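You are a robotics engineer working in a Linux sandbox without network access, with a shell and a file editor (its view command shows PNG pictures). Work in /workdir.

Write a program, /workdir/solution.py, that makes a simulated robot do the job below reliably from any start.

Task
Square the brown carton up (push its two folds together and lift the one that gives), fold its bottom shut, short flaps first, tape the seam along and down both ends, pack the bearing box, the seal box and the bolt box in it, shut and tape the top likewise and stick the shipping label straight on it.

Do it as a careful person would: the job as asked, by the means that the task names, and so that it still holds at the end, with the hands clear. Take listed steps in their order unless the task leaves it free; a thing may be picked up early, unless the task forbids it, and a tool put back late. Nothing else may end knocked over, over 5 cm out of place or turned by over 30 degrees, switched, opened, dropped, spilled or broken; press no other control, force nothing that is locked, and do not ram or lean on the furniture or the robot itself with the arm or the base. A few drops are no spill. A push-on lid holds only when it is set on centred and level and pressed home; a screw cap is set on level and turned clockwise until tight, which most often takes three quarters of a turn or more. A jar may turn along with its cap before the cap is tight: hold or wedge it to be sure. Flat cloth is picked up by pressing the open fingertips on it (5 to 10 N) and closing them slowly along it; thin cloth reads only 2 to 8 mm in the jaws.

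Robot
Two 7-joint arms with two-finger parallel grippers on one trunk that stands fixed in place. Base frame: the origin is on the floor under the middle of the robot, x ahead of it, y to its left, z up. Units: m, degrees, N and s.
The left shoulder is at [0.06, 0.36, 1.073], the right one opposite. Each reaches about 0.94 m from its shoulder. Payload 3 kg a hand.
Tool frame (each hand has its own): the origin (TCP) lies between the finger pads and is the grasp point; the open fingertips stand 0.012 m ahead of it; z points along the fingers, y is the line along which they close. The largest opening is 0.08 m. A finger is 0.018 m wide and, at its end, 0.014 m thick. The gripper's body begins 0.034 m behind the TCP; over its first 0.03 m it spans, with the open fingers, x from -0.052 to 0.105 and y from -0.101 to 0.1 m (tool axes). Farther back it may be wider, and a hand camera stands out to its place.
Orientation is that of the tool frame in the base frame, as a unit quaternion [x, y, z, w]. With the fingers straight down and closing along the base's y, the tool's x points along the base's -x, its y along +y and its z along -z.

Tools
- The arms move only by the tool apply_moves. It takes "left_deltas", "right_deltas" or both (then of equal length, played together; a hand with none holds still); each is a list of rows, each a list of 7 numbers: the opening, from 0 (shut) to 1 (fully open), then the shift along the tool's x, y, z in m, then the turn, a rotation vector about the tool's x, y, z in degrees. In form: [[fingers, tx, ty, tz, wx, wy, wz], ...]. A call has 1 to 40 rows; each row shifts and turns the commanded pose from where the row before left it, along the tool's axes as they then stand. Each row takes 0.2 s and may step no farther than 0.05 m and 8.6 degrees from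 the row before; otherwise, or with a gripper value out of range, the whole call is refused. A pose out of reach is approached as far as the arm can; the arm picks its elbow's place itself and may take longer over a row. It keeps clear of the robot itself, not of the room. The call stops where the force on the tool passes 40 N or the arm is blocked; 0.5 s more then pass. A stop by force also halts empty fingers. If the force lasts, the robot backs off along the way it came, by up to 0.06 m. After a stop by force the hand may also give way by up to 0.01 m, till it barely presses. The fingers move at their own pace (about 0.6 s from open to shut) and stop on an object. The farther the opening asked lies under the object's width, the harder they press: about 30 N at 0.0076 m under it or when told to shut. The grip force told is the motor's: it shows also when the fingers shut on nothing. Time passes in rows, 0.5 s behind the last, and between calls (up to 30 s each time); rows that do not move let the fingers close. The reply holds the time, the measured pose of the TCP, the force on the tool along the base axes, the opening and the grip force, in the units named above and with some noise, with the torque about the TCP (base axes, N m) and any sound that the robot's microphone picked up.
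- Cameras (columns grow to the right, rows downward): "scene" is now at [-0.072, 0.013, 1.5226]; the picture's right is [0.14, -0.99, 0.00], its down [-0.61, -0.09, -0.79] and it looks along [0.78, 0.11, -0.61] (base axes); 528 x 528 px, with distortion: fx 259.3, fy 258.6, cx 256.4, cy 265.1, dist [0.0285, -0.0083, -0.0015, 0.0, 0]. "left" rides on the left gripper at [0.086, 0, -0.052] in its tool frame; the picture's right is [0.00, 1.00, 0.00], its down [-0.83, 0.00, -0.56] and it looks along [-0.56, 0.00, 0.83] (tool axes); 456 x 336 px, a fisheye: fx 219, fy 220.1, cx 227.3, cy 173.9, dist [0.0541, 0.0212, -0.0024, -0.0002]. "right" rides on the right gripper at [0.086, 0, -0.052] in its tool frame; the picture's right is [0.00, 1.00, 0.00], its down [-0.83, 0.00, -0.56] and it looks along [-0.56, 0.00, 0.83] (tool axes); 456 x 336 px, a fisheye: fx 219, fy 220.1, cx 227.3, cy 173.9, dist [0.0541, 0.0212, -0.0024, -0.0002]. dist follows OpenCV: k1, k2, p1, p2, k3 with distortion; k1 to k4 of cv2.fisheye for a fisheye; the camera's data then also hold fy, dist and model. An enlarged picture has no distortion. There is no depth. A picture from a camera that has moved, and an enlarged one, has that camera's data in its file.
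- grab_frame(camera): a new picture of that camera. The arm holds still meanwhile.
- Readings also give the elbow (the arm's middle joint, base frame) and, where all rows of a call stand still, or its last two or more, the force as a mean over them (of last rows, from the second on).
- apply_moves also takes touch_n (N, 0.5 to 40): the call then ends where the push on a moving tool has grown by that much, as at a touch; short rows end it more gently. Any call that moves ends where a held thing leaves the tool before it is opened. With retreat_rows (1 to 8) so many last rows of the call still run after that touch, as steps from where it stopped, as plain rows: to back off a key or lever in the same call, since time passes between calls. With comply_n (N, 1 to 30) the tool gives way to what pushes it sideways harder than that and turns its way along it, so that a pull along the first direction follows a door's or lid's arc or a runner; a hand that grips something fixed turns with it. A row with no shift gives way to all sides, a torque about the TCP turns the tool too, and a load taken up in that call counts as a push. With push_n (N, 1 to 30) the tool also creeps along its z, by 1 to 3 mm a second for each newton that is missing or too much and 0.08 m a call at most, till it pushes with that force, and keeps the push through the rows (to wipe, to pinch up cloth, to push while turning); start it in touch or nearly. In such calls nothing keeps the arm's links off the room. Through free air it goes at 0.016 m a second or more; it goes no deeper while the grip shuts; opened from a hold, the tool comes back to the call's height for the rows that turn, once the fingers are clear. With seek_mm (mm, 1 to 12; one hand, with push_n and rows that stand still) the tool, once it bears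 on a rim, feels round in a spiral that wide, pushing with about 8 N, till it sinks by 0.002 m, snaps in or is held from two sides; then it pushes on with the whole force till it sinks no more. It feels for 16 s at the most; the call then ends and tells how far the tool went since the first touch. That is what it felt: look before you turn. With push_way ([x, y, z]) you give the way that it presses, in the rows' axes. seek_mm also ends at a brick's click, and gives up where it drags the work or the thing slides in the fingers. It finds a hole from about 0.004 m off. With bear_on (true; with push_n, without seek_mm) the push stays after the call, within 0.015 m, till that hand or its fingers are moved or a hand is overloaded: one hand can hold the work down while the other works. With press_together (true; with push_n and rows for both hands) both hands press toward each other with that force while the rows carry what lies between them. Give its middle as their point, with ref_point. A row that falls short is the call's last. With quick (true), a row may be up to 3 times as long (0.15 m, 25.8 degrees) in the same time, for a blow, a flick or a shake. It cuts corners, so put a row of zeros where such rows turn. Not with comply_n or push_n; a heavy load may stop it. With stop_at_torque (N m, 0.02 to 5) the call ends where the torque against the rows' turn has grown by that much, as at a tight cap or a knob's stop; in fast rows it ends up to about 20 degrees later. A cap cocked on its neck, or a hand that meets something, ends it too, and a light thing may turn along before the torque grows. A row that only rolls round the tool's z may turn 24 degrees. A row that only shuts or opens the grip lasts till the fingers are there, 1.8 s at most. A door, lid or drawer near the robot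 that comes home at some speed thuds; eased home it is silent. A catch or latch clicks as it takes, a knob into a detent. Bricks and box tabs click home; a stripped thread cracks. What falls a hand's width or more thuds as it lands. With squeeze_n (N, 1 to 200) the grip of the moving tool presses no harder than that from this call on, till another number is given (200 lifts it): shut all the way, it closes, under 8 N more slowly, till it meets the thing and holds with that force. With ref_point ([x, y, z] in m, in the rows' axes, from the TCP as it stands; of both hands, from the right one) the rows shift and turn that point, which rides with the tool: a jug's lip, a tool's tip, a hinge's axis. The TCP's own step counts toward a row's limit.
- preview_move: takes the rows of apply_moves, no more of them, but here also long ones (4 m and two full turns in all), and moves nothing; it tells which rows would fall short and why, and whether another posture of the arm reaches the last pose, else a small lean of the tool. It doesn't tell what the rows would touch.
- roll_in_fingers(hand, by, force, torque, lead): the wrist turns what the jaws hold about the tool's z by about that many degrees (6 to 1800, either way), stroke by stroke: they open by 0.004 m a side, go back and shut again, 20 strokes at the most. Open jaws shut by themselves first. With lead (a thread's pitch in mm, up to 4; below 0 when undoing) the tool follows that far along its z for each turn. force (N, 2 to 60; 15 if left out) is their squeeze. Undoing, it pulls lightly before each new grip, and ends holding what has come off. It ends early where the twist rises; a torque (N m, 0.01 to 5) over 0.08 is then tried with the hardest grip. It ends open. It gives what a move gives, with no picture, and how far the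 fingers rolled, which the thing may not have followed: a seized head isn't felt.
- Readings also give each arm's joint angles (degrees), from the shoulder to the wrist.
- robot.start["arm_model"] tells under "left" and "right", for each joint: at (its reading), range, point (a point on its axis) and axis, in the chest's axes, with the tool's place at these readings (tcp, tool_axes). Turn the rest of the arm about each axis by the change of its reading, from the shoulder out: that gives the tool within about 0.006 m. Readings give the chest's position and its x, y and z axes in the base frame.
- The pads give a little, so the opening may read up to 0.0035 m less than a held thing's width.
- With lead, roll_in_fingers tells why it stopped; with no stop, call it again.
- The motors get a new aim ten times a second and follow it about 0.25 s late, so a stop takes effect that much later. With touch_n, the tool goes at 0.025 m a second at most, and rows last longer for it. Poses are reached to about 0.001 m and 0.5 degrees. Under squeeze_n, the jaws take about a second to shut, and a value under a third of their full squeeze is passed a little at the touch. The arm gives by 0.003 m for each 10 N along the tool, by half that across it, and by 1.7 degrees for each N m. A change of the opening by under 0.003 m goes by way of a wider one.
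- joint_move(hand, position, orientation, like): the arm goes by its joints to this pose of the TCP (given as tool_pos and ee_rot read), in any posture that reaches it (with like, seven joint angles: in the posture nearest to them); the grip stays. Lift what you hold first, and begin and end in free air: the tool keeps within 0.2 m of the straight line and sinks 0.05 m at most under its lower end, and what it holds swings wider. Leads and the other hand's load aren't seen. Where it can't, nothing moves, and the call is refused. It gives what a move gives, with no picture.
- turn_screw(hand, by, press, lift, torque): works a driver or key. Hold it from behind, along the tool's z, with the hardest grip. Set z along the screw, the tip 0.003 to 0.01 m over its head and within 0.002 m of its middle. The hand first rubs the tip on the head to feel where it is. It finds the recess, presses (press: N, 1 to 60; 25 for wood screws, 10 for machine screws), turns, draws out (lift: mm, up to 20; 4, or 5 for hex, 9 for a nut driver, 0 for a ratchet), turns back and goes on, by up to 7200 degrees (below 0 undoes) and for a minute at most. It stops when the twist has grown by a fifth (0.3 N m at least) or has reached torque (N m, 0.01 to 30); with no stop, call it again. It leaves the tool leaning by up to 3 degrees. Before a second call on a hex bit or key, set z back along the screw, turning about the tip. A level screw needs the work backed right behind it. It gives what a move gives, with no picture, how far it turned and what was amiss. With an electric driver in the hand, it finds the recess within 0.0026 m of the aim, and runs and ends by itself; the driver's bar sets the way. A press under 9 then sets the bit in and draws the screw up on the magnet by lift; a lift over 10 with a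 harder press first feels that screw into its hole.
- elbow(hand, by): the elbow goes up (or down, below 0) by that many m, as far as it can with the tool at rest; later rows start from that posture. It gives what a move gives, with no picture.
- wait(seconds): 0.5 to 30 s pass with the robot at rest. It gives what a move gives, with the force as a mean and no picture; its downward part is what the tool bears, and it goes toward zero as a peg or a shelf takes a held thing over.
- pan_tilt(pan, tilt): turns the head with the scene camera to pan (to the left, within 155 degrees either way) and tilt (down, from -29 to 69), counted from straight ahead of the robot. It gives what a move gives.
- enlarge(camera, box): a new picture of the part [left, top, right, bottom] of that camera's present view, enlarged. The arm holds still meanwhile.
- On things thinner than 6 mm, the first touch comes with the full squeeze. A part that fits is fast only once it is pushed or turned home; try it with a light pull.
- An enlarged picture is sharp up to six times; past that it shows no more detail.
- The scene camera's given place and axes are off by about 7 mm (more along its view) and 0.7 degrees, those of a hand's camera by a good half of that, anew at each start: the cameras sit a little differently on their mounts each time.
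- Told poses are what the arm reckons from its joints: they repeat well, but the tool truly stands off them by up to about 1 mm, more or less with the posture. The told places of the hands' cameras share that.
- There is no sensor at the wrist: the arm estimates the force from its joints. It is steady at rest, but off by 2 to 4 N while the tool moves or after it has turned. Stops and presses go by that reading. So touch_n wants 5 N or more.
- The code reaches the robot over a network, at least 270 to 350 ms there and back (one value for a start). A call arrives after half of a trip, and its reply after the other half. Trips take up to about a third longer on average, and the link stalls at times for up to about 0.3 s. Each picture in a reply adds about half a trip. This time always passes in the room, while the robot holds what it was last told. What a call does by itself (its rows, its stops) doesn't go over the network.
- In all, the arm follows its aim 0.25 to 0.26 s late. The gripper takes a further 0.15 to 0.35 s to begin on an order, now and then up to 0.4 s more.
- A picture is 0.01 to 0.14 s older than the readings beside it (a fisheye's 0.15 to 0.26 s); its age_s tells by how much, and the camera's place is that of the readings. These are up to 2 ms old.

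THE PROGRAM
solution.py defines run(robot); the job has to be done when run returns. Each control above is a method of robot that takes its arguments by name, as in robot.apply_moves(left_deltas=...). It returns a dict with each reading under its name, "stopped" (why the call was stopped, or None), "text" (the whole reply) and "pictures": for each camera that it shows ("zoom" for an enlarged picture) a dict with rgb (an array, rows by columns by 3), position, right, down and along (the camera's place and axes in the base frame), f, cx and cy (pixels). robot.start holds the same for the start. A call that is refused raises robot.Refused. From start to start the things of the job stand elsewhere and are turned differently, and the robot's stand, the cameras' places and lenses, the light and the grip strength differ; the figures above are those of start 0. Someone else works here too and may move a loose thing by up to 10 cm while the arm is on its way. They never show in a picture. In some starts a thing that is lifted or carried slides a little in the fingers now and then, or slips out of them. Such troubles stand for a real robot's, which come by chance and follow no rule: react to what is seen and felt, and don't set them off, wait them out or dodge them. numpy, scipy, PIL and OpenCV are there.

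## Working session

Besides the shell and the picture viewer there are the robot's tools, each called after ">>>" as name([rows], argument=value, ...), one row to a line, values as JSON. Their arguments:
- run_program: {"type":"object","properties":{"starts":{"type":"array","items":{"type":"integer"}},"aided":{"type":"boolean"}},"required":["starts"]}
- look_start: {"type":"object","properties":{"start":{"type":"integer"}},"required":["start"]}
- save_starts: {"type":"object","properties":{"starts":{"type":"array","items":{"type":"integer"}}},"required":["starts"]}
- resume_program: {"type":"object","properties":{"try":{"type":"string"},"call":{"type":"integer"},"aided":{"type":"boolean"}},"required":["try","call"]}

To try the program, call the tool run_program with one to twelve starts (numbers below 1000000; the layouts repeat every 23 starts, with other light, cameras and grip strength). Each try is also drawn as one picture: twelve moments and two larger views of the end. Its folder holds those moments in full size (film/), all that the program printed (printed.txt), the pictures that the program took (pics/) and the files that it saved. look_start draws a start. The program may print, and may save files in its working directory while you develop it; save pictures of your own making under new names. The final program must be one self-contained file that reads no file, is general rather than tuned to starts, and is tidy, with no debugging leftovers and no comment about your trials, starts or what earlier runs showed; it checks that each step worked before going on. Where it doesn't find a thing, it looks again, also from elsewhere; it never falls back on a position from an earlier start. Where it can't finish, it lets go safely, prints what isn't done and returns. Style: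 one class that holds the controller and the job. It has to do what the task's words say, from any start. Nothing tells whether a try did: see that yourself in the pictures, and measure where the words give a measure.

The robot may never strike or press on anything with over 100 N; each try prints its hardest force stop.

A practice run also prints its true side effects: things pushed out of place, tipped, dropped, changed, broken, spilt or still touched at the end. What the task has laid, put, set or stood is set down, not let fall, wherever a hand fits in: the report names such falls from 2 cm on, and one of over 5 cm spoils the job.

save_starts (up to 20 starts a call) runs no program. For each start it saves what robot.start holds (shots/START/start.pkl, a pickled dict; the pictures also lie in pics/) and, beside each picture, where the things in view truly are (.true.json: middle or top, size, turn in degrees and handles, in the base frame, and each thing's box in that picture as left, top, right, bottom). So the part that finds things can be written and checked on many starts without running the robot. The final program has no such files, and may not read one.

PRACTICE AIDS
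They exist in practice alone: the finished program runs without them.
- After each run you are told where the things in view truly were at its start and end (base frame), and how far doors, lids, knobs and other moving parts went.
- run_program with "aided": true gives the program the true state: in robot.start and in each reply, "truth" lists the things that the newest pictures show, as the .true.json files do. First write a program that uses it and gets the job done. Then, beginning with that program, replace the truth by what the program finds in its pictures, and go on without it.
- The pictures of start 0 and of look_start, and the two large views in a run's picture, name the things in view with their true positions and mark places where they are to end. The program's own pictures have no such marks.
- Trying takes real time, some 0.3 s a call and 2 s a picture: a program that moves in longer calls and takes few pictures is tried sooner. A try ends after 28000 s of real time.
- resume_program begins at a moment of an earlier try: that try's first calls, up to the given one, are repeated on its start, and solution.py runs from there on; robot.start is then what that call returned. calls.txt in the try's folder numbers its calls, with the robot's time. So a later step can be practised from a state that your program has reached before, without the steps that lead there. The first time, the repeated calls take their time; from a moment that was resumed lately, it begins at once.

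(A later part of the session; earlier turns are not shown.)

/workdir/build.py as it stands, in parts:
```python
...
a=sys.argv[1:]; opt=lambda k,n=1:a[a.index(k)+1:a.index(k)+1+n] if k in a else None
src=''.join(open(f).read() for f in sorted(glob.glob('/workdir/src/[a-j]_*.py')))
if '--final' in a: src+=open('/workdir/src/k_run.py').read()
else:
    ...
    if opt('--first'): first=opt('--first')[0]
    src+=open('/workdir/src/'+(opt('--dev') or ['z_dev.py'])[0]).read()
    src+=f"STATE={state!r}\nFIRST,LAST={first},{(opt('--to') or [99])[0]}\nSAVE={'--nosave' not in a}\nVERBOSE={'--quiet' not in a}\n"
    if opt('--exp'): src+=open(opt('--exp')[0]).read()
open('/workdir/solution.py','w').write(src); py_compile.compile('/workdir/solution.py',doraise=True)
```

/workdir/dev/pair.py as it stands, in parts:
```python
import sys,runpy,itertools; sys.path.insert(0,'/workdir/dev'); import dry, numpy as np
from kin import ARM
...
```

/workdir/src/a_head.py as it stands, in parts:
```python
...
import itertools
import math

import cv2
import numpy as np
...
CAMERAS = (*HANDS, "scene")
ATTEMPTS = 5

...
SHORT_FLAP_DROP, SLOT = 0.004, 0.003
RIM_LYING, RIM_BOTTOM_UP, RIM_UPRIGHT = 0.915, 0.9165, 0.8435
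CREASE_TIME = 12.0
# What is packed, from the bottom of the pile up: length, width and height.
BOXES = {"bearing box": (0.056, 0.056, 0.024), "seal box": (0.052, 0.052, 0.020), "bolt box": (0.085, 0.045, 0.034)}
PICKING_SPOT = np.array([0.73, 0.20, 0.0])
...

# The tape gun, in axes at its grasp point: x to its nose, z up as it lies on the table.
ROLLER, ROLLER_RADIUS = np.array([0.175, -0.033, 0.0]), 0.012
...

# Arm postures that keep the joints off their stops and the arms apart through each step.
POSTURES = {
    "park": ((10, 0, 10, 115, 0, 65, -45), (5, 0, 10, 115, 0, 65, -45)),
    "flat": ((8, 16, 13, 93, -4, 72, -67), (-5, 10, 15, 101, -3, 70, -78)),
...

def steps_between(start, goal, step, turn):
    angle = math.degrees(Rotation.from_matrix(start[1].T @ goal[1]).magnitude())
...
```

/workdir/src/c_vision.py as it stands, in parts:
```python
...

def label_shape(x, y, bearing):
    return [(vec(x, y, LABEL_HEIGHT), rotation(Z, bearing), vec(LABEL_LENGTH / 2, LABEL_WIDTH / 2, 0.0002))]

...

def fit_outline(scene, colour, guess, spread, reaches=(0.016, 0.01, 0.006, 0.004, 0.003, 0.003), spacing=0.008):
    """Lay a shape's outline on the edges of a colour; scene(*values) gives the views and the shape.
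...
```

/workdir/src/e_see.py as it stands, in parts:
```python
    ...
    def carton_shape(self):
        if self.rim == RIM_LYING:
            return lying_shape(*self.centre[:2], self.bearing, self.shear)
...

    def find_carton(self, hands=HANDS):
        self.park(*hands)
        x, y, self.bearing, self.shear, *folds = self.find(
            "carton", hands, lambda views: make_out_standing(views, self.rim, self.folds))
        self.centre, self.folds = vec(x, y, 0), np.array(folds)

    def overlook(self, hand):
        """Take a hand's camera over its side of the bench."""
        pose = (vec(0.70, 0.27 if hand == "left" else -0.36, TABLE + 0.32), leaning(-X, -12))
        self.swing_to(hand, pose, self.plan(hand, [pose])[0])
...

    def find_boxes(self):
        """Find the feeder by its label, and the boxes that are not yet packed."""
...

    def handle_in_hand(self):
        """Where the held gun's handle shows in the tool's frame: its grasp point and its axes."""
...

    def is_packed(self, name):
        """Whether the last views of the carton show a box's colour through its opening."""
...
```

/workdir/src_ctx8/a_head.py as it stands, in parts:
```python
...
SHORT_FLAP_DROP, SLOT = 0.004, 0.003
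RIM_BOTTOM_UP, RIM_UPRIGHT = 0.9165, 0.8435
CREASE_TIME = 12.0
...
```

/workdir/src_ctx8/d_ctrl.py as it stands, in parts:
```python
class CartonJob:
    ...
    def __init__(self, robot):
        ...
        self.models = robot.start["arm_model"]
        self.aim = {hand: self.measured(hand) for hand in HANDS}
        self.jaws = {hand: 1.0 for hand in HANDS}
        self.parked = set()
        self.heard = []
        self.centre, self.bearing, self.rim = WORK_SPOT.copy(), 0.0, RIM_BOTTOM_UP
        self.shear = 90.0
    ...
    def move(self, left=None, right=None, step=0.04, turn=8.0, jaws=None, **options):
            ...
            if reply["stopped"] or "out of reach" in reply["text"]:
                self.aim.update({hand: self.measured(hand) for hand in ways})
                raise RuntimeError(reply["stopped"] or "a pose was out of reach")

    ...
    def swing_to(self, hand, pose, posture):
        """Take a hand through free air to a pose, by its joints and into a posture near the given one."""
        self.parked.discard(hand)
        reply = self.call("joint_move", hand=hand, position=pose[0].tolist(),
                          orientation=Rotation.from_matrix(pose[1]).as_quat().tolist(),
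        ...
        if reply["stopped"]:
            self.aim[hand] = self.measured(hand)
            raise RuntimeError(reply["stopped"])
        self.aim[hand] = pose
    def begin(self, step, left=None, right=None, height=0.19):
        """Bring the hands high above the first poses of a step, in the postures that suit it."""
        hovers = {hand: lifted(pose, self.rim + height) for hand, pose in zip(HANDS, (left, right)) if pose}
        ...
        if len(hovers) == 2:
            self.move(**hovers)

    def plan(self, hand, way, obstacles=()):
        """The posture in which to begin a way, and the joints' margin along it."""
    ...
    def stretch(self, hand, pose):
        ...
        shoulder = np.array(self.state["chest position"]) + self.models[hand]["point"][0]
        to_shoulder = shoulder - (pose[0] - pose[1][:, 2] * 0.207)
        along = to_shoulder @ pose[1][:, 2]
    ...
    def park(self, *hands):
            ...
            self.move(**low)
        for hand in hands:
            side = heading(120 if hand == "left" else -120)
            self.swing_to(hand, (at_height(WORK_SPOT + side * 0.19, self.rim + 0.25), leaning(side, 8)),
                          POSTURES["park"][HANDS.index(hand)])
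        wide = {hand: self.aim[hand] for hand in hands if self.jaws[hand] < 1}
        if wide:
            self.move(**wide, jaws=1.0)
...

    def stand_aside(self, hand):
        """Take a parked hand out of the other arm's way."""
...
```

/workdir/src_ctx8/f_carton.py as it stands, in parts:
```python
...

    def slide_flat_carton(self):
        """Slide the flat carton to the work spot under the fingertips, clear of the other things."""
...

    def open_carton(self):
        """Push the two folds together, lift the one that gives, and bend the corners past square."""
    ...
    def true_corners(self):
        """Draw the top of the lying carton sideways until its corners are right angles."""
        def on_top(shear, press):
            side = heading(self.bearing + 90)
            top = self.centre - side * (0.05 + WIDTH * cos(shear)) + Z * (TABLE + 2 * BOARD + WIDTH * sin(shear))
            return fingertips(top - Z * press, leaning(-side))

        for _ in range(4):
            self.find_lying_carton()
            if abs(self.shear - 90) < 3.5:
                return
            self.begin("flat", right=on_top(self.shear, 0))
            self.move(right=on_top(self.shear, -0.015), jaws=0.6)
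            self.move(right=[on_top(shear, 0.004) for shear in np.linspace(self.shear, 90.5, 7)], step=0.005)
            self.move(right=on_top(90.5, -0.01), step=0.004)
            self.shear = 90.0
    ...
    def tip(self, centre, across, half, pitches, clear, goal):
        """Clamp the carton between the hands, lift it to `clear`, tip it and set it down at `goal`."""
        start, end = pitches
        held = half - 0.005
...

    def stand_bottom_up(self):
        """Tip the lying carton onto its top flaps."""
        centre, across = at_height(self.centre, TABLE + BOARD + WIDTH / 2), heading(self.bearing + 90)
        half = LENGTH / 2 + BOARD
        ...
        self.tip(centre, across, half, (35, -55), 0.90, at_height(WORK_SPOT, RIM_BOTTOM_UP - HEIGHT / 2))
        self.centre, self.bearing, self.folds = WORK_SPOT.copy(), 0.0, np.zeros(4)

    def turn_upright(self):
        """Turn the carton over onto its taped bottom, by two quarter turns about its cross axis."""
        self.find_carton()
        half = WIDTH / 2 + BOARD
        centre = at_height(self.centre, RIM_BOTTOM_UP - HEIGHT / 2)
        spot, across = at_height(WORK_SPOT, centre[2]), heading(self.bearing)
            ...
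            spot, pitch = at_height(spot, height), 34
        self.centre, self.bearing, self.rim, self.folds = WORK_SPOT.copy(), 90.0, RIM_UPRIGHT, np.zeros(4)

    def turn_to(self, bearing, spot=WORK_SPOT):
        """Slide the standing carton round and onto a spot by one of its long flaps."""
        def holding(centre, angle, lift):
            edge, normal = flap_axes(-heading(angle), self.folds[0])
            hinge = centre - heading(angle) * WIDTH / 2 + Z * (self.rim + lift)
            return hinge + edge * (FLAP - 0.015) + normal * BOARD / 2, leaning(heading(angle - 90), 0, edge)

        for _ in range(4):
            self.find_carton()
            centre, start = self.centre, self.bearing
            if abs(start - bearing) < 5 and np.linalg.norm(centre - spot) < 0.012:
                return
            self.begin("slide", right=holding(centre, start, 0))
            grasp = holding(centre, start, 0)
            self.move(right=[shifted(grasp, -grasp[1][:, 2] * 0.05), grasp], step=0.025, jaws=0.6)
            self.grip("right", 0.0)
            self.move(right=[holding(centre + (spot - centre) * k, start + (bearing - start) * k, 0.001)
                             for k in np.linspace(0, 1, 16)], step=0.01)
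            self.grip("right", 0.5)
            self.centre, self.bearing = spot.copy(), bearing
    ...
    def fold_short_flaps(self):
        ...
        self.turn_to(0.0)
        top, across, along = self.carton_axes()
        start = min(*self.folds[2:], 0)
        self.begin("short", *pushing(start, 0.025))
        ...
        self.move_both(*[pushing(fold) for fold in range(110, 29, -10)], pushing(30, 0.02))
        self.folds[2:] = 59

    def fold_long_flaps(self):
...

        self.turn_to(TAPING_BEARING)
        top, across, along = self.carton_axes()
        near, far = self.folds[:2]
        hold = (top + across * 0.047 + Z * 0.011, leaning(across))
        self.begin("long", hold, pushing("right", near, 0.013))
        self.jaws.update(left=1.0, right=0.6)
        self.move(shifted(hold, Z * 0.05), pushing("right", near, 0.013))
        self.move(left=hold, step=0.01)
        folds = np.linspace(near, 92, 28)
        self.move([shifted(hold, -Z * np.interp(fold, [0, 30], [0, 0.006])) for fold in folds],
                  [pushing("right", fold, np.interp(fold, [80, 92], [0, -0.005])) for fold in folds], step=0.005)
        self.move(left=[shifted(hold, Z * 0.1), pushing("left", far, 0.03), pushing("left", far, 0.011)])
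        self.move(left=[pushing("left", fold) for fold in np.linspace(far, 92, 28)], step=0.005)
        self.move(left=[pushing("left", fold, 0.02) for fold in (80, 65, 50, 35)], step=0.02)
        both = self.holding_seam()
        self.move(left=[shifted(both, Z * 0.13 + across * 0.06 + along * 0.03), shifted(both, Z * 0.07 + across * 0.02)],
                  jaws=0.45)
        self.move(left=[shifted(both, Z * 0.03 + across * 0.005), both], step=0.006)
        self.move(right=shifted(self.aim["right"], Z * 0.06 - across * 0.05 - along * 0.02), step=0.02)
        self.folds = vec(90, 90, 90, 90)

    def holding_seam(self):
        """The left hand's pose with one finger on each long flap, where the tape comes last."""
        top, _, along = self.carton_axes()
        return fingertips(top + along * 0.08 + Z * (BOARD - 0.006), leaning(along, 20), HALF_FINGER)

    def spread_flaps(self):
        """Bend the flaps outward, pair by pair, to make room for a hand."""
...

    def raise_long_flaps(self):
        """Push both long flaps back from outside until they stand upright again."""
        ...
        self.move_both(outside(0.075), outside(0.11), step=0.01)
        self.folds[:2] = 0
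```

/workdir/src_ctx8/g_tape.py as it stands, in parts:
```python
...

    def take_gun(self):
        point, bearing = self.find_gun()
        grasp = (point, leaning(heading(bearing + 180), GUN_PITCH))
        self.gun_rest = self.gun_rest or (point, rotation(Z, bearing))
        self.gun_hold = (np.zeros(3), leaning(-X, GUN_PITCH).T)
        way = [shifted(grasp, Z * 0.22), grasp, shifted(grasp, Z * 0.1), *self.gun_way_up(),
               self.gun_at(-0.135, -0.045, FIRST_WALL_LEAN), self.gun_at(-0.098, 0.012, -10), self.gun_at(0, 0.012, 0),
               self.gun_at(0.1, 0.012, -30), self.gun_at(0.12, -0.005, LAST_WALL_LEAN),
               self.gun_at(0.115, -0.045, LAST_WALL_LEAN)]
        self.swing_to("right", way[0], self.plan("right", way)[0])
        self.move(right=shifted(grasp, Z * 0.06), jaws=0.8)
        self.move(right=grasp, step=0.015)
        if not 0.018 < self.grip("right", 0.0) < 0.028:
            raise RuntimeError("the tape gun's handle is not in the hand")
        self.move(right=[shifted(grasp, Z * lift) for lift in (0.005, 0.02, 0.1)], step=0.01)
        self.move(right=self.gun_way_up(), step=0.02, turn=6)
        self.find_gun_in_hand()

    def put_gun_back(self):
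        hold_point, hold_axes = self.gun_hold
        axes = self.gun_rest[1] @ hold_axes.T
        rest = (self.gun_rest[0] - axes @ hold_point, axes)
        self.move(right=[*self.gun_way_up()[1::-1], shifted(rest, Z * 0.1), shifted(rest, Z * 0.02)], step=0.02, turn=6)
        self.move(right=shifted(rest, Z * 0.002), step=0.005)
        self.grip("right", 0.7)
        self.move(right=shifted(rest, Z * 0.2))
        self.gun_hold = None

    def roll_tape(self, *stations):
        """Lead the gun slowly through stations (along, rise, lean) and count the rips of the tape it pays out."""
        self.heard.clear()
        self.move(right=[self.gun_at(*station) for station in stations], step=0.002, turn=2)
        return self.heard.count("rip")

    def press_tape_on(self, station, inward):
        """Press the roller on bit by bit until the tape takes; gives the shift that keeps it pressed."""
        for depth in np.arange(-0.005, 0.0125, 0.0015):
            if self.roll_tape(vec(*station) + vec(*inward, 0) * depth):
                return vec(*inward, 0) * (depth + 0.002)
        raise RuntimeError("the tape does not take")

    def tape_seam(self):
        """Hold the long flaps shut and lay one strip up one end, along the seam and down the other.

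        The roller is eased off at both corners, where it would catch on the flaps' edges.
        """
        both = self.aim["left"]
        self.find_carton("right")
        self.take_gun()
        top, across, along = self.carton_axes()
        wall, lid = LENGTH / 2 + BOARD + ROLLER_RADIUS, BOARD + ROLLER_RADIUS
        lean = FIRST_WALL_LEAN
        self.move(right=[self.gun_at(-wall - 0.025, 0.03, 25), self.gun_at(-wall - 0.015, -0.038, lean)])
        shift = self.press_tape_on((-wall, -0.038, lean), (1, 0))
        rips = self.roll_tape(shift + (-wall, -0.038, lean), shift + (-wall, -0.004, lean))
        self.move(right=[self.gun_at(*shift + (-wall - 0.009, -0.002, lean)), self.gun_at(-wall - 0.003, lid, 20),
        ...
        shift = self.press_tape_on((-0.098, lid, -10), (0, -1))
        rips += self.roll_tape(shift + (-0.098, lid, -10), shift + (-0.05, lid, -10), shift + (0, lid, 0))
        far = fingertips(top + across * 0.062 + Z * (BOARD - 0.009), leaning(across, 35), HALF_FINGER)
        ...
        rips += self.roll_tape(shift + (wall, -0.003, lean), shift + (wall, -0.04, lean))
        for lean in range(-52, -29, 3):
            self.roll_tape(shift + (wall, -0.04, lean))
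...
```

```bash
cd /workdir; cat > /tmp/e.py <<'EOF'
from sub import *
A,D,E,F,G,H,I='a_head.py d_ctrl.py e_see.py f_carton.py g_tape.py h_pack.py i_label.py'.split()
sub(A,'RIM_LYING, RIM_BOTTOM_UP, RIM_UPRIGHT = 0.915, 0.9165, 0.8435','RIM_BOTTOM_UP, RIM_UPRIGHT = 0.9165, 0.8435')
sub(A,'ATTEMPTS = 5','ATTEMPTS = 7')
sub(A,'(5, 0, 10, 115, 0, 65, -45)','(10, 15, 10, 95, 0, 70, -85)')
sub(A,'''# Arm postures''','''# The carton's flaps: the near and the far long one, then the short ones.
LONG, SHORT = slice(0, 2), slice(2, 4)

# Arm postures''')
sub('c_vision.py','''def label_shape(x, y, bearing):
    return [(vec(x, y, LABEL_HEIGHT),''','''def label_shape(x, y, bearing, height=LABEL_HEIGHT):
    return [(vec(x, y, height),''')
between(D,'        self.centre, self.bearing, self.rim =','    # -----','''        self.carried = None
        self.mounts = {camera: np.zeros(6) for camera in CAMERAS}
        self.greys = {}
        self.views = []
        self.sighted = False
        self.doubted = np.zeros(3)
        self.centre, self.bearing, self.shear = WORK_SPOT.copy(), 0.0, 2.0
        self.lying, self.rim, self.folds = True, RIM_BOTTOM_UP, np.zeros(4)
        self.gun_rest = self.gun_hold = self.gun_seat = None
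        self.label = self.label_hold = None
        self.boxes = {}

''')
sub(D,'''                self.aim.update({hand: self.measured(hand) for hand in ways})
                raise''','''                self.aim = {hand: self.measured(hand) for hand in HANDS}
                if "touch_n" in options and "touch" in str(reply["stopped"]):
                    return
                raise''')
sub(D,'''            self.aim[hand] = self.measured(hand)
            raise RuntimeError(reply["stopped"])''','''            self.aim = {hand: self.measured(hand) for hand in HANDS}
            raise RuntimeError(reply["stopped"])''')
sub(D,'''        self.parked.discard(hand)
        reply''','''        if posture is None:
            raise RuntimeError("a pose is out of reach")
        self.parked.discard(hand)
        reply''')
sub(D,'''in the postures that suit it."""''','''in the postures that suit it, and glance at the carton."""''')
sub(D,'''            self.move(**hovers)
''','''            self.move(**hovers)
        self.confirm("carton", "scene", self.carton_shape())
''')
sub(D,'pose[1][:, 2] * 0.207','pose[1][:, 2] * WRIST')
between(D,'        for hand in hands:\n            side = heading(120','        wide =','''        for hand in hands:
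            side, distance = (heading(120), 0.19) if hand == "left" else (heading(-72), 0.17)
            self.swing_to(hand, (at_height(WORK_SPOT + side * distance, self.rim + 0.25), leaning(side, 8)),
                          POSTURES["park"][HANDS.index(hand)])
            self.sighted = False
''')
between(D,'    def stand_aside',None,'''    def stand_aside(self):
        """Take the parked right hand out of the left arm's way."""
        self.move(right=shifted(self.aim["right"], vec(-0.15, -0.15, 0)))

    def withdraw(self, hands):
        """Set down what is carried, let go and take the hands clear."""
        carried, self.carried = self.carried, None
        with contextlib.suppress(RuntimeError):
            if carried and self.opening(carried[0]) > 0.01:
                carried[1]()
        for hand in set(hands) - self.parked:
            with contextlib.suppress(RuntimeError):
                self.grip(hand, min(1.0, self.opening(hand) / SPAN + 0.15))
                self.move(**{hand: shifted(self.aim[hand], (Z - self.aim[hand][1][:, 2]) * 0.02)}, step=0.01)
        with contextlib.suppress(RuntimeError):
            self.park(*hands)
        self.sighted = False

    def persist(self, name, done, action, hands=HANDS):
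        """Repeat an action until its check passes, withdrawing after each setback."""
        for attempts_left in range(ATTEMPTS, -1, -1):
            try:
                if done():
                    return
                if attempts_left:
                    action()
            except RuntimeError as setback:
                print(f"Setback in {name}: {setback}")
                self.withdraw(hands)
        raise RuntimeError(f"{name} has not worked")
''')
sub(E,'if self.rim == RIM_LYING:','if self.lying:')
between(E,'    def find_carton(','    def overlook','''    def find_carton(self, hands=HANDS):
        """Find the standing carton and its flaps, unless the hands have stayed parked since the last time."""
        self.park(*hands)
        if not self.sighted:
            x, y, self.bearing, self.shear, *folds = self.find(
                "carton", hands, lambda views: make_out_standing(views, self.rim, self.folds))
            self.centre, self.folds, self.sighted = vec(x, y, 0), np.array(folds), True

''')
between(E,'    def find_boxes','    def handle_in_hand','''    def find_boxes(self, names):
        """Find the feeder by its label, and some boxes."""
        self.find_label()
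        feeder, self.boxes = feeder_shape(*self.label[0][:2], self.label[1]), {}
        for name in names:
            x, y, bearing = self.find(name, ["left"], lambda views: make_out_box(hidden_by(feeder, views), name))
            self.boxes[name] = (vec(x, y, 0), bearing)

''')
between(E,'    def is_packed',None,'''    # ------------------------------------------------------------------------ checks

    def is_square(self):
        self.find_lying_carton()
        return abs(self.shear - 90) < 3.5

    def stands(self, rim):
        """Whether the carton has been stood with its rim at this height, and is seen so."""
        if self.lying or self.rim != rim:
            return False
        self.find_carton()
        return True

    def stands_at(self, bearing, spot):
        self.find_carton()
        return abs(self.bearing - bearing) < 5 and np.linalg.norm(self.centre - spot) < 0.012

    def has_folds(self, flaps, least, most):
        self.find_carton()
        return all(least < fold < most for fold in self.folds[flaps])

    def is_packed(self, name):
        """Whether a box's colour shows through the carton's opening."""
        self.find_carton()
        top, across, along = self.carton_axes()
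        grid = np.stack(np.meshgrid(*[np.linspace(-0.48, 0.48, 60)] * 2), -1)
        return self.coverage(name, top + grid @ [along * LENGTH, across * WIDTH]) > 0.004

    def is_taped(self):
        """Whether tape shows on both sides of the seam and down both ends."""
        self.find_carton()
        top, across, along = self.carton_axes()
        end = along * (LENGTH / 2 + BOARD)
        runs = ((top + Z * BOARD - end * 0.9, top + Z * BOARD + end * 0.9),
                *[(top + side - Z * 0.005, top + side - Z * 0.03) for side in (end, -end)])
        return all(self.coverage("tape", np.linspace(*run, 20) + [[across * 0.008], [across * -0.008]]) > 0.7
                   for run in runs)

    def is_labelled(self):
        """Whether the label lies flat and straight on the carton."""
        self.find_carton()
        end, bearing = self.label_spot()
        x, y, height = end - heading(bearing) * LABEL_LENGTH / 2
        values, agreement = fit_outline(lambda *values: (self.views, label_shape(*values, height)), "label",
                                        (x, y, bearing), (0.01, 0.01, 8), spacing=0.004)
        return agreement > FAIR_FIT and abs(values[2] - bearing) < 10

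    def coverage(self, colour, points):
        """The share of some points that show a colour, in the best of the last views."""
        return max(np.mean(sample(view[colour], project(view, points)) > 0.8) for view in self.views)
''')
between(F,'    def slide_flat_carton','    def open_carton','''    def square_up(self):
        """Make the next move toward a square carton."""
        if self.shear > 45:
            self.true_corners()
        elif np.linalg.norm(self.centre - WORK_SPOT) < 0.01 and abs(self.bearing) < 3:
            self.open_carton()
        else:
            self.slide_flat_carton()

    def slide_flat_carton(self):
        """Slide the flat carton to the work spot under the fingertips, clear of the other things."""
        def pressing(share, height):
            centre, bearing = self.centre + (WORK_SPOT - self.centre) * share, self.bearing * (1 - share)
            return [fingertips(at_height(centre + side * 0.085, TABLE + height), leaning(side))
                    for side in (heading(bearing + 90), heading(bearing - 90))]

        self.begin("flat", *pressing(0, 0))
        self.move_both(pressing(0, 0.025), jaws=0.6)
        self.move_both(pressing(0, 0.005), step=0.005)
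        self.move_both(*[pressing(share, 0.005) for share in np.linspace(0, 1, 6)], step=0.008)
        self.move_both(pressing(1, 0.02), step=0.01)

''')
between(F,'        def on_top(shear','    def tip','''        def on_top(shear, press):
            side = heading(self.bearing + 90)
            aside = WIDTH * (cos(self.shear) / 2 - cos(shear)) - 0.05
            return fingertips(self.centre + side * aside + Z * (TABLE + 2 * BOARD + WIDTH * sin(shear) - press),
                              leaning(-side))

        self.begin("flat", right=on_top(self.shear, 0))
        self.move(right=on_top(self.shear, -0.015), jaws=0.6)
        self.move(right=[on_top(shear, 0.004) for shear in np.linspace(self.shear, 90.5, 7)], step=0.005)
        self.move(right=on_top(90.5, -0.01), step=0.004)
        self.shear = 90.0

''')
between(F,'        start, end = pitches','    def stand_bottom_up','''        def set_down():
            self.carried = None
            self.move_both(clamp(goal + Z * 0.01, Y, held, end), step=0.02)
            self.move_both(clamp(goal, Y, held, end), step=0.004)
            self.move_both(clamp(goal, Y, half + 0.018, end), step=0.008)

        (start, end), held = pitches, half - 0.005
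        self.move_both(clamp(centre, across, held, start), step=0.008)
        if (self.give("left") - self.give("right")) @ across < 0.004:
            raise RuntimeError("the carton is not between the hands")
        self.carried = ("left", set_down)
        self.move_both(clamp(at_height(centre, clear), across, held, start),
                       *[clamp(at_height(centre + (goal - centre) * k, clear), unit(across + (Y - across) * k), held,
                               start + (end - start) * k) for k in np.linspace(0, 1, 14)], step=0.02)
        set_down()

''')
sub(F,'''        centre, across = at_height(self.centre, TABLE + BOARD + WIDTH / 2)''','''        self.persist("squaring the carton up", self.is_square, self.square_up)
        centre, across = at_height(self.centre, TABLE + BOARD + WIDTH / 2)''')
sub(F,'self.centre, self.bearing, self.folds = WORK_SPOT.copy(), 0.0, np.zeros(4)','self.lying = False')
sub(F,'self.centre, self.bearing, self.rim, self.folds = WORK_SPOT.copy(), 90.0, RIM_UPRIGHT, np.zeros(4)','self.rim, self.folds = RIM_UPRIGHT, np.zeros(4)')
between(F,'    def turn_to(','    # -----','''    def turn_to(self, bearing, spot=WORK_SPOT):
        """Slide the standing carton round and onto a spot by one of its long flaps."""
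        def holding(share, lift):
            angle = self.bearing + (bearing - self.bearing) * share
            edge, normal = flap_axes(-heading(angle), self.folds[0])
            hinge = self.centre + (spot - self.centre) * share - heading(angle) * WIDTH / 2 + Z * (self.rim + lift)
            return hinge + edge * (FLAP - 0.015) + normal * BOARD / 2, leaning(heading(angle - 90), 0, edge)

        def slide():
            grasp = holding(0, 0)
            self.begin("slide", right=grasp)
            self.move(right=[shifted(grasp, -grasp[1][:, 2] * 0.05), grasp], step=0.025, jaws=0.6)
            self.grip("right", 0.0)
            self.move(right=[holding(share, 0.001) for share in np.linspace(0, 1, 16)], step=0.01)
            self.grip("right", 0.5)

        self.persist("sliding the carton round", lambda: self.stands_at(bearing, spot), slide)

''')
sub(F,'min(*self.folds[2:], 0)','min(*self.folds[SHORT], 0)')
sub(F,'self.folds[2:] = 59','self.folds[SHORT] = 63')
between(F,'        self.turn_to(TAPING_BEARING)','    def holding_seam','''        self.turn_to(TAPING_BEARING)
        top, across, along = self.carton_axes()
        near, far = self.folds[LONG]
        hold = (top + across * 0.047 + Z * 0.011, leaning(across))
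        folds = np.linspace(near, 92, 28)
        pushes = [pushing("right", fold, np.interp(fold, [80, 92], [0, -0.005])) for fold in folds]
        self.begin("long", hold, pushing("right", near, 0.013))
        self.folds[LONG] = 52
        self.jaws.update(left=1.0, right=0.6)
        if far < 20:
            self.move(shifted(hold, Z * 0.05), pushing("right", near, 0.013))
            self.move(left=hold, step=0.01)
            self.move([shifted(hold, -Z * np.interp(fold, [0, 30], [0, 0.006])) for fold in folds], pushes, step=0.005)
            self.move(left=shifted(hold, Z * 0.1))
        else:
            self.move(right=pushing("right", near, 0.013))
            self.move(right=pushes, step=0.005)
        self.move(left=[pushing("left", far, 0.03), pushing("left", far, 0.011)])
        self.move(left=[pushing("left", fold) for fold in np.linspace(far, 92, 28)], step=0.005)
        self.move(left=[pushing("left", fold, 0.02) for fold in (80, 65, 50, 35)], step=0.02)
        both = self.holding_seam()
        self.move(left=[shifted(both, Z * 0.13 + across * 0.06 + along * 0.03), shifted(both, Z * 0.07 + across * 0.02)],
                  jaws=0.45)
        self.move(left=[shifted(both, Z * 0.03 + across * 0.005), both], step=0.006)
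        self.move(right=shifted(self.aim["right"], Z * 0.06 - across * 0.05 - along * 0.02), step=0.02)

''')
between(F,'    def spread_flaps','    def raise_long','''    def spread_flaps(self, flaps):
        """Bend a pair of flaps outward, to make room for a hand."""
        def inside(fold, lift=0.0):
            return [fingertips(top + side * reach + flap_axes(side, fold)[0] * 0.055 + Z * lift,
                               leaning(side, 15), HALF_FINGER) for side in (outward, -outward)]

        bearing, spot, reach = (0, WORK_SPOT, LENGTH / 2) if flaps == SHORT else (90, PACKING_SPOT, WIDTH / 2)
        self.turn_to(bearing, spot)
        top, outward = self.carton_axes()[0], heading(self.bearing + 90 - bearing)
        self.begin("spread", *inside(14))
        self.move_both(inside(14), jaws=0.8)
        self.move_both(*[inside(fold) for fold in np.linspace(14, -80, 16)], step=0.01)
        self.move_both(inside(-50), inside(-20, 0.02), step=0.015)
        self.folds[flaps] = -38

''')
sub(F,'''        self.find_carton()
        top, across, _ = self.carton_axes()
        self.begin("spread", *outside''','''        self.turn_to(90, PACKING_SPOT)
        top, across, _ = self.carton_axes()
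        self.begin("spread", *outside''')
sub(F,'self.folds[:2] = 0','self.folds[LONG] = -15')

between(G,'    def take_gun','    def roll_tape','''    def take_gun(self):
        point, bearing = self.find_gun()
        grasp = (point, leaning(heading(bearing + 180), GUN_PITCH))
        self.gun_hold = (np.zeros(3), leaning(-X, GUN_PITCH).T)
        way = [shifted(grasp, Z * 0.22), grasp, shifted(grasp, Z * 0.1), *self.gun_way_up(),
               self.gun_at(-0.135, -0.045, FIRST_WALL_LEAN), self.gun_at(-0.098, 0.012, -10), self.gun_at(0, 0.012, 0),
               self.gun_at(0.1, 0.012, -30), self.gun_at(0.12, -0.005, LAST_WALL_LEAN),
               self.gun_at(0.115, -0.045, LAST_WALL_LEAN)]
        self.swing_to("right", way[0], self.plan("right", way)[0])
        self.move(right=shifted(grasp, Z * 0.08), jaws=0.8)
        self.confirm("tape gun", "right", gun_shape(point, rotation(Z, bearing)))
        self.move(right=grasp, step=0.015)
        if not 0.018 < self.grip("right", 0.0) < 0.028:
            raise RuntimeError("the tape gun's handle is not in the hand")
        self.gun_rest = self.gun_rest or (point, rotation(Z, bearing))
        self.gun_seat = self.handle_in_hand()
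        self.carried = ("right", self.put_gun_back)
        self.move(right=[shifted(grasp, Z * lift) for lift in (0.005, 0.02, 0.1)], step=0.01)
        self.move(right=self.gun_way_up(), step=0.02, turn=6)
        self.follow_gun()

    def follow_gun(self):
        """Allow for how far the gun has slid in the fingers since it was gripped."""
        (point, axes), (seat, seat_axes) = self.handle_in_hand(), self.gun_seat
        slide = axes @ seat_axes.T
        self.gun_hold = (point - slide @ seat, slide @ leaning(-X, GUN_PITCH).T)

    def put_gun_back(self):
        hold_point, hold_axes = self.gun_hold
        axes = self.gun_rest[1] @ hold_axes.T
        rest = (self.gun_rest[0] - axes @ hold_point, axes)
        self.move(right=[shifted(self.aim["right"], Z * 0.12), *self.gun_way_up()[1::-1], shifted(rest, Z * 0.1),
                         shifted(rest, Z * 0.02)], step=0.02, turn=6)
        self.move(right=shifted(rest, Z * 0.002), step=0.005)
        self.grip("right", 0.7)
        self.carried = self.gun_rest = None
        self.move(right=shifted(rest, Z * 0.2))

''')
between(G,'    def roll_tape','    def press_tape_on','''    def roll_tape(self, *stations):
        """Lead the gun slowly through stations (along, rise, lean), and give the sounds that it makes."""
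        self.heard = []
        self.move(right=[self.gun_at(*station) for station in stations], step=0.002, turn=2)
        return self.heard

''')
sub(G,'if self.roll_tape(vec(*station)','if "rip" in self.roll_tape(vec(*station)')
between(G,'    def tape_seam','        top, across, along','''    def tape_seam(self):
        """Shut the long flaps, hold them, and lay one strip up one end, along the seam and down the other.

        The roller is eased off at both corners, where it would catch on the flaps' edges.
        """
        self.fold_long_flaps()
        both, self.folds = self.aim["left"], np.full(4, 90.0)
        self.find_carton(["right"])
        self.persist("taking the tape gun", lambda: self.carried, self.take_gun, ["right"])
        self.move(left=both)
''')
sub(G,'rips = self.roll_tape','self.roll_tape'); sub(G,'rips += self.roll_tape','self.roll_tape',0)
between(G,'        for lean in range(-52',None,'''        for lean in range(-52, -20, 3):
            if "snap" in self.roll_tape(shift + (wall, -0.04, lean)):
                break
        self.move(right=self.gun_at(wall + 0.04, -0.04, -40), step=0.02)
        self.move(left=shifted(far, across * 0.04 + Z * 0.06))
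        self.put_gun_back()
        self.folds = np.full(4, 90.0)
''')

between(H,'    def carton_solids','    def obstacles','')
sub(H,'''        return [block(centre + heading(bearing) * FEEDER_OFFSET, bearing, FEEDER_SIZE),
                (centre, rotation(Z, bearing), vec(LABEL_LENGTH / 2, LABEL_WIDTH / 2, 0.001)), *self.carton_solids(),
''','''        return [*feeder_shape(*centre[:2], bearing), *label_shape(*centre[:2], bearing), *self.carton_shape(),
''')
sub(H,'sum(BOXES[other][2] for other in self.packed))','sum(size[2] for other, size in BOXES.items() if other not in self.boxes))')
sub(H,'''        pile = at_height(top + across * PILE_OFFSET, TABLE + BOARD + sum(size[2] for other, size in BOXES.items() if other not in self.boxes))
''','''        pile_height = sum(size[2] for other, size in BOXES.items() if other not in self.boxes)
        pile = at_height(top + across * PILE_OFFSET, TABLE + BOARD + pile_height)
''')
sub(H,'self.carton_solids()[:4]','self.carton_shape()[:6]')
sub(H,'''                self.boxes[name] = (way[-1][0], self.boxes[name][1])
''','')
sub(H,'''                self.move(left=shifted(way[0], Z * 0.012), jaws=0.25)
''','''                self.move(left=shifted(way[0], Z * 0.06), jaws=0.25)
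                self.confirm(name, "left", [block(*self.boxes[name], BOXES[name])])
                self.move(left=shifted(way[0], Z * 0.012))
''')
between(H,'    def pack_box',None,'''    def packing_way(self, name):
        """The best way to pack a box that the arm can follow, and the posture to begin it in."""
        for grasp, *carry, place in self.packing_options(name)[:8]:
            posture, margin = self.plan("left", [carry[0], grasp, *carry, place], self.obstacles())
            if margin > 5:
                return posture, grasp, carry, place
        return None

    def pack_box(self, name):
        """Put a box on the pile in the middle of the carton, after dragging it into reach if need be."""
        def put_back():
            self.move(left=[lifted(self.aim["left"], carry[0][0][2]), *carry[2::-1], shifted(grasp, Z * 0.02)])
            self.move(left=grasp, step=0.005)

        self.turn_to(90, PACKING_SPOT)
        self.stand_aside()
        for _ in range(4):
            self.find_boxes(list(BOXES)[list(BOXES).index(name):])
            if way := self.packing_way(name):
                break
            self.drag_box(name)
        else:
            raise RuntimeError(f"the {name} cannot be gripped")
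        posture, grasp, carry, place = way
        width = BOXES[name][1]
        self.swing_to("left", carry[0], posture)
        self.move(left=shifted(grasp, Z * 0.07), jaws=min(1.0, (width + 0.02) / SPAN))
        self.confirm(name, "left", [block(*self.boxes[name], BOXES[name])])
        self.move(left=grasp, step=0.01)
        if abs(self.grip("left", 0.0) - width) > 0.005:
            raise RuntimeError(f"the {name} is not in the hand")
        self.carried = ("left", put_back)
        self.move(left=shifted(grasp, Z * 0.02), step=0.01)
        self.move(left=carry)
        self.confirm("carton", "scene", self.carton_shape())
        self.move(left=shifted(place, Z * 0.02), step=0.015)
        self.move(left=shifted(place, -Z * 0.002), step=0.003, touch_n=8)
        self.grip("left", (width + 0.012) / SPAN)
        self.carried = None
        self.move(left=carry[-1], step=0.02)
''')
sub(I,'''        self.move(left=way[1], jaws=0.3, step=0.025)
''','''        self.move(left=way[1], jaws=0.3, step=0.025)
        self.confirm("label", "scene", label_shape(*centre[:2], bearing))
''')
between(I,'        self.find_carton()\n        self.stand_aside','        self.move(left=self.label_at(goal + Z * 0.008','''        self.stand_aside()
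        self.take_label()
        top, across, along = self.carton_axes()
        goal, bearing = self.label_spot()
        self.move(left=self.label_at(goal - across * LABEL_OFFSET + Z * 0.02, bearing, 52), step=0.01)
        self.move(right=(top - along * 0.14 + Z * 0.14, leaning(-along, 5)))
        self.label_hold = self.label_in_hand()
''')
import re
t=open('/workdir/src/'+I).read(); t=re.sub(r' *self.peek\(.*\)\n','',t); t=t.replace('        self.find_carton()\n',''); open('/workdir/src/'+I,'w').write(t)
sub(I,'''        self.find_label()
''','''        self.find_boxes([])
''')
between('j_job.py','    def steps',None,'''    def steps(self):
        """Each step of the job: its name, the check that it is done, and its action."""
        def shutting(end):
            return [(f"folding the short {end} flaps", lambda: self.has_folds(SHORT, 35, 120), self.fold_short_flaps),
                    (f"shutting and taping the {end}", self.is_taped, self.tape_seam)]

        return [
            ("calibrating the cameras", lambda: self.mounts["left"].any(), self.calibrate),
            ("setting the carton up", lambda: self.stands(RIM_BOTTOM_UP), self.stand_bottom_up),
            *shutting("bottom"),
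            ("turning the carton upright", lambda: self.stands(RIM_UPRIGHT), self.turn_upright),
            *[("spreading the top flaps", partial(self.has_folds, flaps, -90, -28), partial(self.spread_flaps, flaps))
              for flaps in (SHORT, LONG)],
            *[(f"packing the {name}", partial(self.is_packed, name), partial(self.pack_box, name)) for name in BOXES],
            ("raising the long top flaps", lambda: self.has_folds(LONG, -26, 30), self.raise_long_flaps),
            *shutting("top"),
            ("sticking the label on", self.is_labelled, self.stick_label),
        ]

    def run(self):
        steps = self.steps()
        for index, step in enumerate(steps):
            try:
                self.persist(*step)
            except RuntimeError:
                self.withdraw(HANDS)
                print("Not done:", "; ".join(name for name, _, _ in steps[index:]))
                return
        print("The carton is packed, taped and labelled.")
''')
sub(A,'import math\n','import math\nfrom functools import partial\n')
open('/workdir/src/k_run.py','w').write('''

def run(robot):
    CartonJob(robot).run()
''')
between('z_dev.py',"    def shoot(s",None,'''    def T(s, name): return s.truth.get(name, {})
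    def view(s, camera):
        v = super().view(camera); s.last = getattr(s, 'last', [])[-7:] + [dict({k: v[k] for k in ('position', 'axes', 'focal', 'centre', 'dist', 'screens')}, rgb=v['rgb'].astype(np.uint8), camera=camera, grey=s.greys[camera])]; return v
    def keep(s, tag, n, **more):
        if SAVE: pickle.dump(dict(views=s.last[-n:], truth=dict(s.truth), state={k: v for k, v in s.state.items() if k not in ('pictures', 'truth')}, job={k: getattr(s, k) for k in ('centre', 'bearing', 'rim', 'shear', 'folds', 'jaws', 'lying', 'label_hold', 'gun_hold')}, **more), open(f'see_{s.npic:03d}_{tag.replace(" ", "")}.pkl', 'wb'))
        s.npic += 1; return s.npic - 1
    def true_values(s, name):
        T = s.truth; yaw = lambda a: math.degrees(math.atan2(a[1], a[0]))
        if not T or name == 'held label': return None
        if name == 'carton':
            H = [(w, e, vec(*t['pivot']), vec(*t['axis'])) for w in ('front', 'back') for e in ('top', 'bottom') for t in [s.fresh.get(f'brown carton {w} {e} flap')] if t]
            if not H: return None
            sh = s.T('brown carton left wall').get('now', np.nan)
            if s.lying:
                b = np.mean([wrap(yaw(a) - 90, 180) for *_, a in H]); c = np.mean([p + heading(b) * (.0505 if e == 'bottom' else -.0505) + heading(b + 90) * WIDTH * cos(sh) * (.5 if w == 'back' else -.5) for w, e, p, a in H], 0); return vec(c[0], c[1], b, sh)
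            b = np.mean([wrap(yaw(a) - 135, 180) + 45 for *_, a in H]); d = heading(b) * (WIDTH + BOARD) / 2; out = []
            for w, e, p, a in H: g = np.sign(d @ (s.seen - p)); out.append(p + d * g); flip = (g > 0) != (w == 'front')
            c = np.mean(out, 0); f = [s.T(f'brown carton {w} {"bottom" if s.rim > .9 else "top"} flap').get('now', np.nan) for w in ('front', 'back', 'left', 'right')]
            if flip: f[:2] = f[1], f[0]
            return vec(c[0], c[1], b, 90, *f)
        t = s.T({'tape gun': 'blue tape gun', 'label': 'shipping label'}.get(name, name))
        if not t: return None
        if name == 'tape gun': return vec(*(vec(*t['handles'][0]) + heading(t['yaw']) * .06)[:2], t['yaw'])
        return vec(*t['centre'][:2], t['yaw'] + 90 * (name == 'label'))
    def find(s, name, hands, make_out):
        def spy(views):
            t0 = time.process_time(); v, a = make_out(views); s.seen = vec(v[0], v[1], 0); t = s.true_values(name); k = vec(1e3, 1e3, *[1] * (len(v) - 2)); e = None
            if t is not None:
                e = (v - t) * k
                if name in BOXES: e[2] = wrap(e[2], 90)
            bad = a < .72 or e is not None and (np.abs(e[:3]).max() > 4.5 or len(e) > 4 and np.nanmax(np.abs(e[4:]) * (np.abs(t[4:]) < 50)) > 8)
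            log(f'    SEE{"!" if bad else ""} {s.keep(name, len(views), values=v)} {name} {np.round(v * k).astype(int)} a{a:.2f} err', None if e is None else np.round(e), f'cpu {time.process_time() - t0:.1f}'); s.fresh = {}
            return v, a
        s.fresh = {}; return super().find(name, hands, spy)
    def confirm(s, name, camera, solids):
        n = len(FITS)
        try: super().confirm(name, camera, solids)
        finally:
            if len(FITS) > n: v, a = FITS[-1]; log(f'    CONF{"!" if a < .6 or np.linalg.norm(v) > .005 else ""} {s.keep("conf" + name, 1, solids=solids)} {name} {np.round(v * 1e3)} a{a:.2f}')
    def calibrate(s):
        try: super().calibrate()
        finally: log(f'    CAL a{FITS[-1][1]:.2f}', *[np.round(m * vec(1e3, 1e3, 1e3, 57.3, 57.3, 57.3), 1) for m in s.mounts.values()])
    def handle_in_hand(s):
        try: return super().handle_in_hand()
        finally:
            v, a = FITS[-1]; g = s.T('blue tape gun'); p, R = s.measured('right')
            log(f'    HANDLE {s.keep("held", 1, values=v)}', np.round(v * vec(1e3, 1e3, 1e3, 1, 1), 1), f'a{a:.2f}', *([np.round(R.T @ (q - p) * 1e3, 1) for q in (g['handles'][0], g['centre'])] if g else []))
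    def coverage(s, colour, points):
        c = super().coverage(colour, points); log(f'    COVER {colour} {c:.3f}'); return c
    def is_labelled(s):
        r = super().is_labelled(); L = s.T('shipping label'); log('    LABEL', r, FITS[-1], L.get('centre'), L.get('yaw'), L.get('tilt'), s.label_spot()); return r
    def roll_tape(s, *st):
        h = super().roll_tape(*st); h and log('    HEARD', len(h), set(h)); return h
    def withdraw(s, hands):
        log('SETBACK', repr(sys.exc_info()[1]), {h: np.round(s.state[h + '_joint angles']).astype(int).tolist() for h in HANDS}); s.nset += 1
        if s.nset > MAXSET or s.dry: raise KeyboardInterrupt
        super().withdraw(hands)
FITS = []; _fit = fit_outline
def fit_outline(*a, **k): FITS.append(_fit(*a, **k)); return FITS[-1]
def run(robot):
    job = Dev(robot); job.nset = 0
    if STATE: job.__dict__.update({k: v for k, v in pickle.loads(base64.b64decode(STATE)).items() if k not in SKIP})
    job.sighted = False; save = lambda i: pickle.dump({k: v for k, v in job.__dict__.items() if k not in SKIP}, open(f'state_{i}_{job.state["t"]}.pkl', 'wb'))
    for i, step in enumerate(job.steps()):
        if i < FIRST or i > LAST: continue
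        log(f'== {i} {step[0]} t={job.state["t"]}'); save(i)
        try: EXPERIMENT[i](job) if i in EXPERIMENT else job.persist(*step)
        except (RuntimeError, KeyboardInterrupt) as e: log('FAILED', repr(e)); return
    log(f'== {min(i, LAST) + 1} end t={job.state["t"]}'); save(min(i, LAST) + 1)
EXPERIMENT = {}; MAXSET = 6
''')
sub('z_dev.py',"'truth', 'fresh')","'truth', 'fresh', 'views', 'last', 'carried', 'nset')"); sub('z_dev.py','time, os','time, os, sys')
sub('z_dev.py',"        if posture is None: posture = s.state[hand + '_joint angles']\n","")
EOF
PYTHONPATH=. python3 /tmp/e.py
cat > dry.sh <<'EOF'
#!/bin/bash
cd /tmp; rm -f log.txt; python3 - "$@" <<'P'
import sys,runpy; sys.path.insert(0,'/workdir/dev'); import dry, numpy as np
G=runpy.run_path('/workdir/solution.py'); Dev=G['Dev']; G=Dev.move.__globals__; globals().update({k:v for k,v in G.items() if k[0]!='_'}); r=dry.Dry(); r.pan_tilt=lambda **k:r.reply()
Dev.give=lambda s,h:np.array([0,.01 if h=='left' else -.01,0])
def pto(s,st,inw): s.roll_tape(np.array(st)+np.array([*inw,0])*0.005); return np.array([*inw,0])*0.005
Dev.press_tape_on=pto; Dev.confirm=lambda *a:None; Dev.view=lambda *a:None; Dev.handle_in_hand=lambda s:(np.zeros(3),np.eye(3)); Dev.label_in_hand=lambda s:s.label_hold
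def find(s,name,hands,mo):
    if os.environ.get('ALT'):
        it=iter((0,0,0,1)); CartonJob.find(s,name,hands,lambda v:(0,next(it)))
    if name=='carton': return (*s.centre[:2],s.bearing,s.shear,*([] if s.lying else s.folds))
    return {'tape gun':(.724,-.379,10),'label':(.815,.335,0),'bearing box':(.65,.34,87),'seal box':(.66,.24,87),'bolt box':(.91,.175,87) if not hasattr(s,'dragged') else (.8,.17,87)}[name]
Dev.find=find; G['fit_outline']=lambda *a,**k:(FITS.append((np.ones(21),1)),FITS[-1])[1]
def persist(s,name,done,action,hands=HANDS):
    if name.startswith('squaring'):
        s.centre=vec(.7,0,0); s.bearing=10; s.park(); s.square_up(); s.centre=WORK_SPOT.copy(); s.bearing=0; s.park(); s.square_up(); s.park(); s.square_up(); s.park(); return
    if name.startswith('sliding'):
        c={k:v.cell_contents for k,v in zip(done.__code__.co_freevars,done.__closure__)}
        if not done(): action(); s.centre,s.bearing=c['spot'].copy(),c['bearing']; s.find_carton()
        return
    if name.startswith('packing'): r.held=BOXES[name[12:]][1]
    if not s.lying and hands==HANDS: s.find_carton()
    action(); r.held=.022
    if name.startswith('turning'): s.bearing=90
    if name.startswith('sticking'): s.park()
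Dev.persist=persist; db=Dev.drag_box
def drag(s,n): db(s,n); s.dragged=1
Dev.drag_box=drag
try: G['run'](r)
finally: print(open('log.txt').read())
P
EOF
./build.py --nosave && ./dry.sh 2>&1 | cut -c1-175
```

```text
== 0 calibrating the cameras t=0
    CAL a1.00 [1000.  1000.  1000.    57.3   57.3   57.3] [1000.  1000.  1000.    57.3   57.3   57.3] [1000.  1000.  1000.    57.3   57.3   57.3]
== 1 setting the carton up t=9.400000000000002
slide_flat_car:1011  marg L74(j4) R65(j4) q4 80/71 q6 73/77 ely 0.32 gap 7 err 0 | [13,24,13,80,-6,76,-53] [9,31,20,71,-10,80,-72] hh 99
slide_flat_car:1012  marg L51(j2) R46(j2) q4 85/76 q6 40/45 ely 0.29 gap 8 err 0 | [15,48,10,93,-11,40,-50] [11,53,15,85,-17,45,-68] hh 99
park:744             marg L54(j2) R61(j2) q4 82/96 q6 44/37 ely 0.28 gap 10 err 0 | [16,26,16,82,-7,74,-57] [2,16,20,96,-6,69,-67] hh 99
== 2 folding the short bottom flaps t=89.70000000000041
== 3 shutting and taping the bottom t=115.80000000000058
slide:1105           marg L64(j4) R61(j4) q4 110/105 q6 67/52 ely 0.33 gap 6 err 0 | [12,-4,13,110,6,67,-37] [16,16,14,113,-5,52,-57] hh inf
      HANDS fold_long_flap:1161 12
fold_long_flap:1161  marg L52(j2) R57(j4) q4 78/112 q6 63/52 ely 0.28 gap 11 err 0 | [6,47,36,79,-29,63,-74] [73,42,-61,113,94,52,-102] hh 20
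      HANDS fold_long_flap:1162 20
fold_long_flap:1162  marg L54(j2) R57(j2) q4 72/113 q6 67/52 ely 0.29 gap 9 err 0 | [6,42,38,72,-25,74,-77] [73,42,-61,113,94,52,-102] hh 81
      HANDS fold_long_flap:1170 21
      HANDS fold_long_flap:1172 14
fold_long_flap:1172  marg L56(j6) R57(j2) q4 116/113 q6 23/52 ely 0.31 gap 3 err 0 | [9,25,27,117,-30,23,27] [73,42,-61,113,94,52,-102] hh 14
      HANDS fold_long_flap:1173 19
fold_long_flap:1173  marg L56(j6) R57(j4) q4 117/114 q6 23/53 ely 0.29 gap 7 err 0 | [9,25,27,117,-30,23,27] [76,34,-70,117,85,55,-101] hh 49
    plan right [-28  33  34  89 -20  71   0] margin 15 cpu 0.2
tape_seam:1288       marg L56(j6) R15(j7) q4 117/60 q6 23/31 ely 0.29 gap 171 err 0 | [9,25,27,117,-30,23,27] [-26,78,57,60,67,38,104] hh inf
pto:4                marg L56(j6) R15(j7) q4 117/61 q6 23/35 ely 0.29 gap 213 err 0 | [9,25,27,117,-30,23,27] [-29,76,59,67,70,35,100] hh inf
tape_seam:1290       marg L56(j6) R17(j7) q4 117/67 q6 23/34 ely 0.29 gap 213 err 0 | [9,25,27,117,-30,23,27] [-30,73,60,69,70,34,102] hh inf
tape_seam:1291       marg L56(j6) R15(j7) q4 117/66 q6 23/20 ely 0.29 gap 81 err 0 | [9,25,27,117,-30,23,27] [-50,64,85,105,84,20,20] hh 107
      HANDS tape_seam:1294 15
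      HANDS tape_seam:1296 18
tape_seam:1301       marg L38(j2) R13(j5) q4 77/134 q6 64/32 ely 0.37 gap 95 err 0 | [-14,61,56,77,-13,64,-90] [-28,29,71,145,151,57,-93] hh inf
pto:4                marg L38(j2) R13(j5) q4 77/144 q6 64/56 ely 0.37 gap 170 err 0 | [-14,61,56,77,-13,64,-90] [-29,29,71,144,149,56,-92] hh inf
tape_seam:1304       marg L38(j2) R15(j5) q4 77/143 q6 64/56 ely 0.37 gap 170 err 0 | [-14,61,56,77,-13,64,-90] [-23,36,63,143,146,59,-96] hh inf
tape_seam:1306       marg L38(j2) R18(j5) q4 77/142 q6 64/51 ely 0.37 gap 129 err 0 | [-14,61,56,77,-13,64,-90] [-42,36,78,142,143,51,-65] hh inf
tape_seam:1308       marg L38(j2) R17(j5) q4 77/136 q6 64/41 ely 0.37 gap 106 err 0 | [-14,61,56,77,-13,64,-90] [-45,39,84,143,147,49,-57] hh inf
tape_seam:1309       marg L40(j2) R17(j5) q4 72/143 q6 68/49 ely 0.37 gap 155 err 0 | [-16,58,57,72,-11,72,-91] [-45,39,84,143,147,49,-57] hh inf
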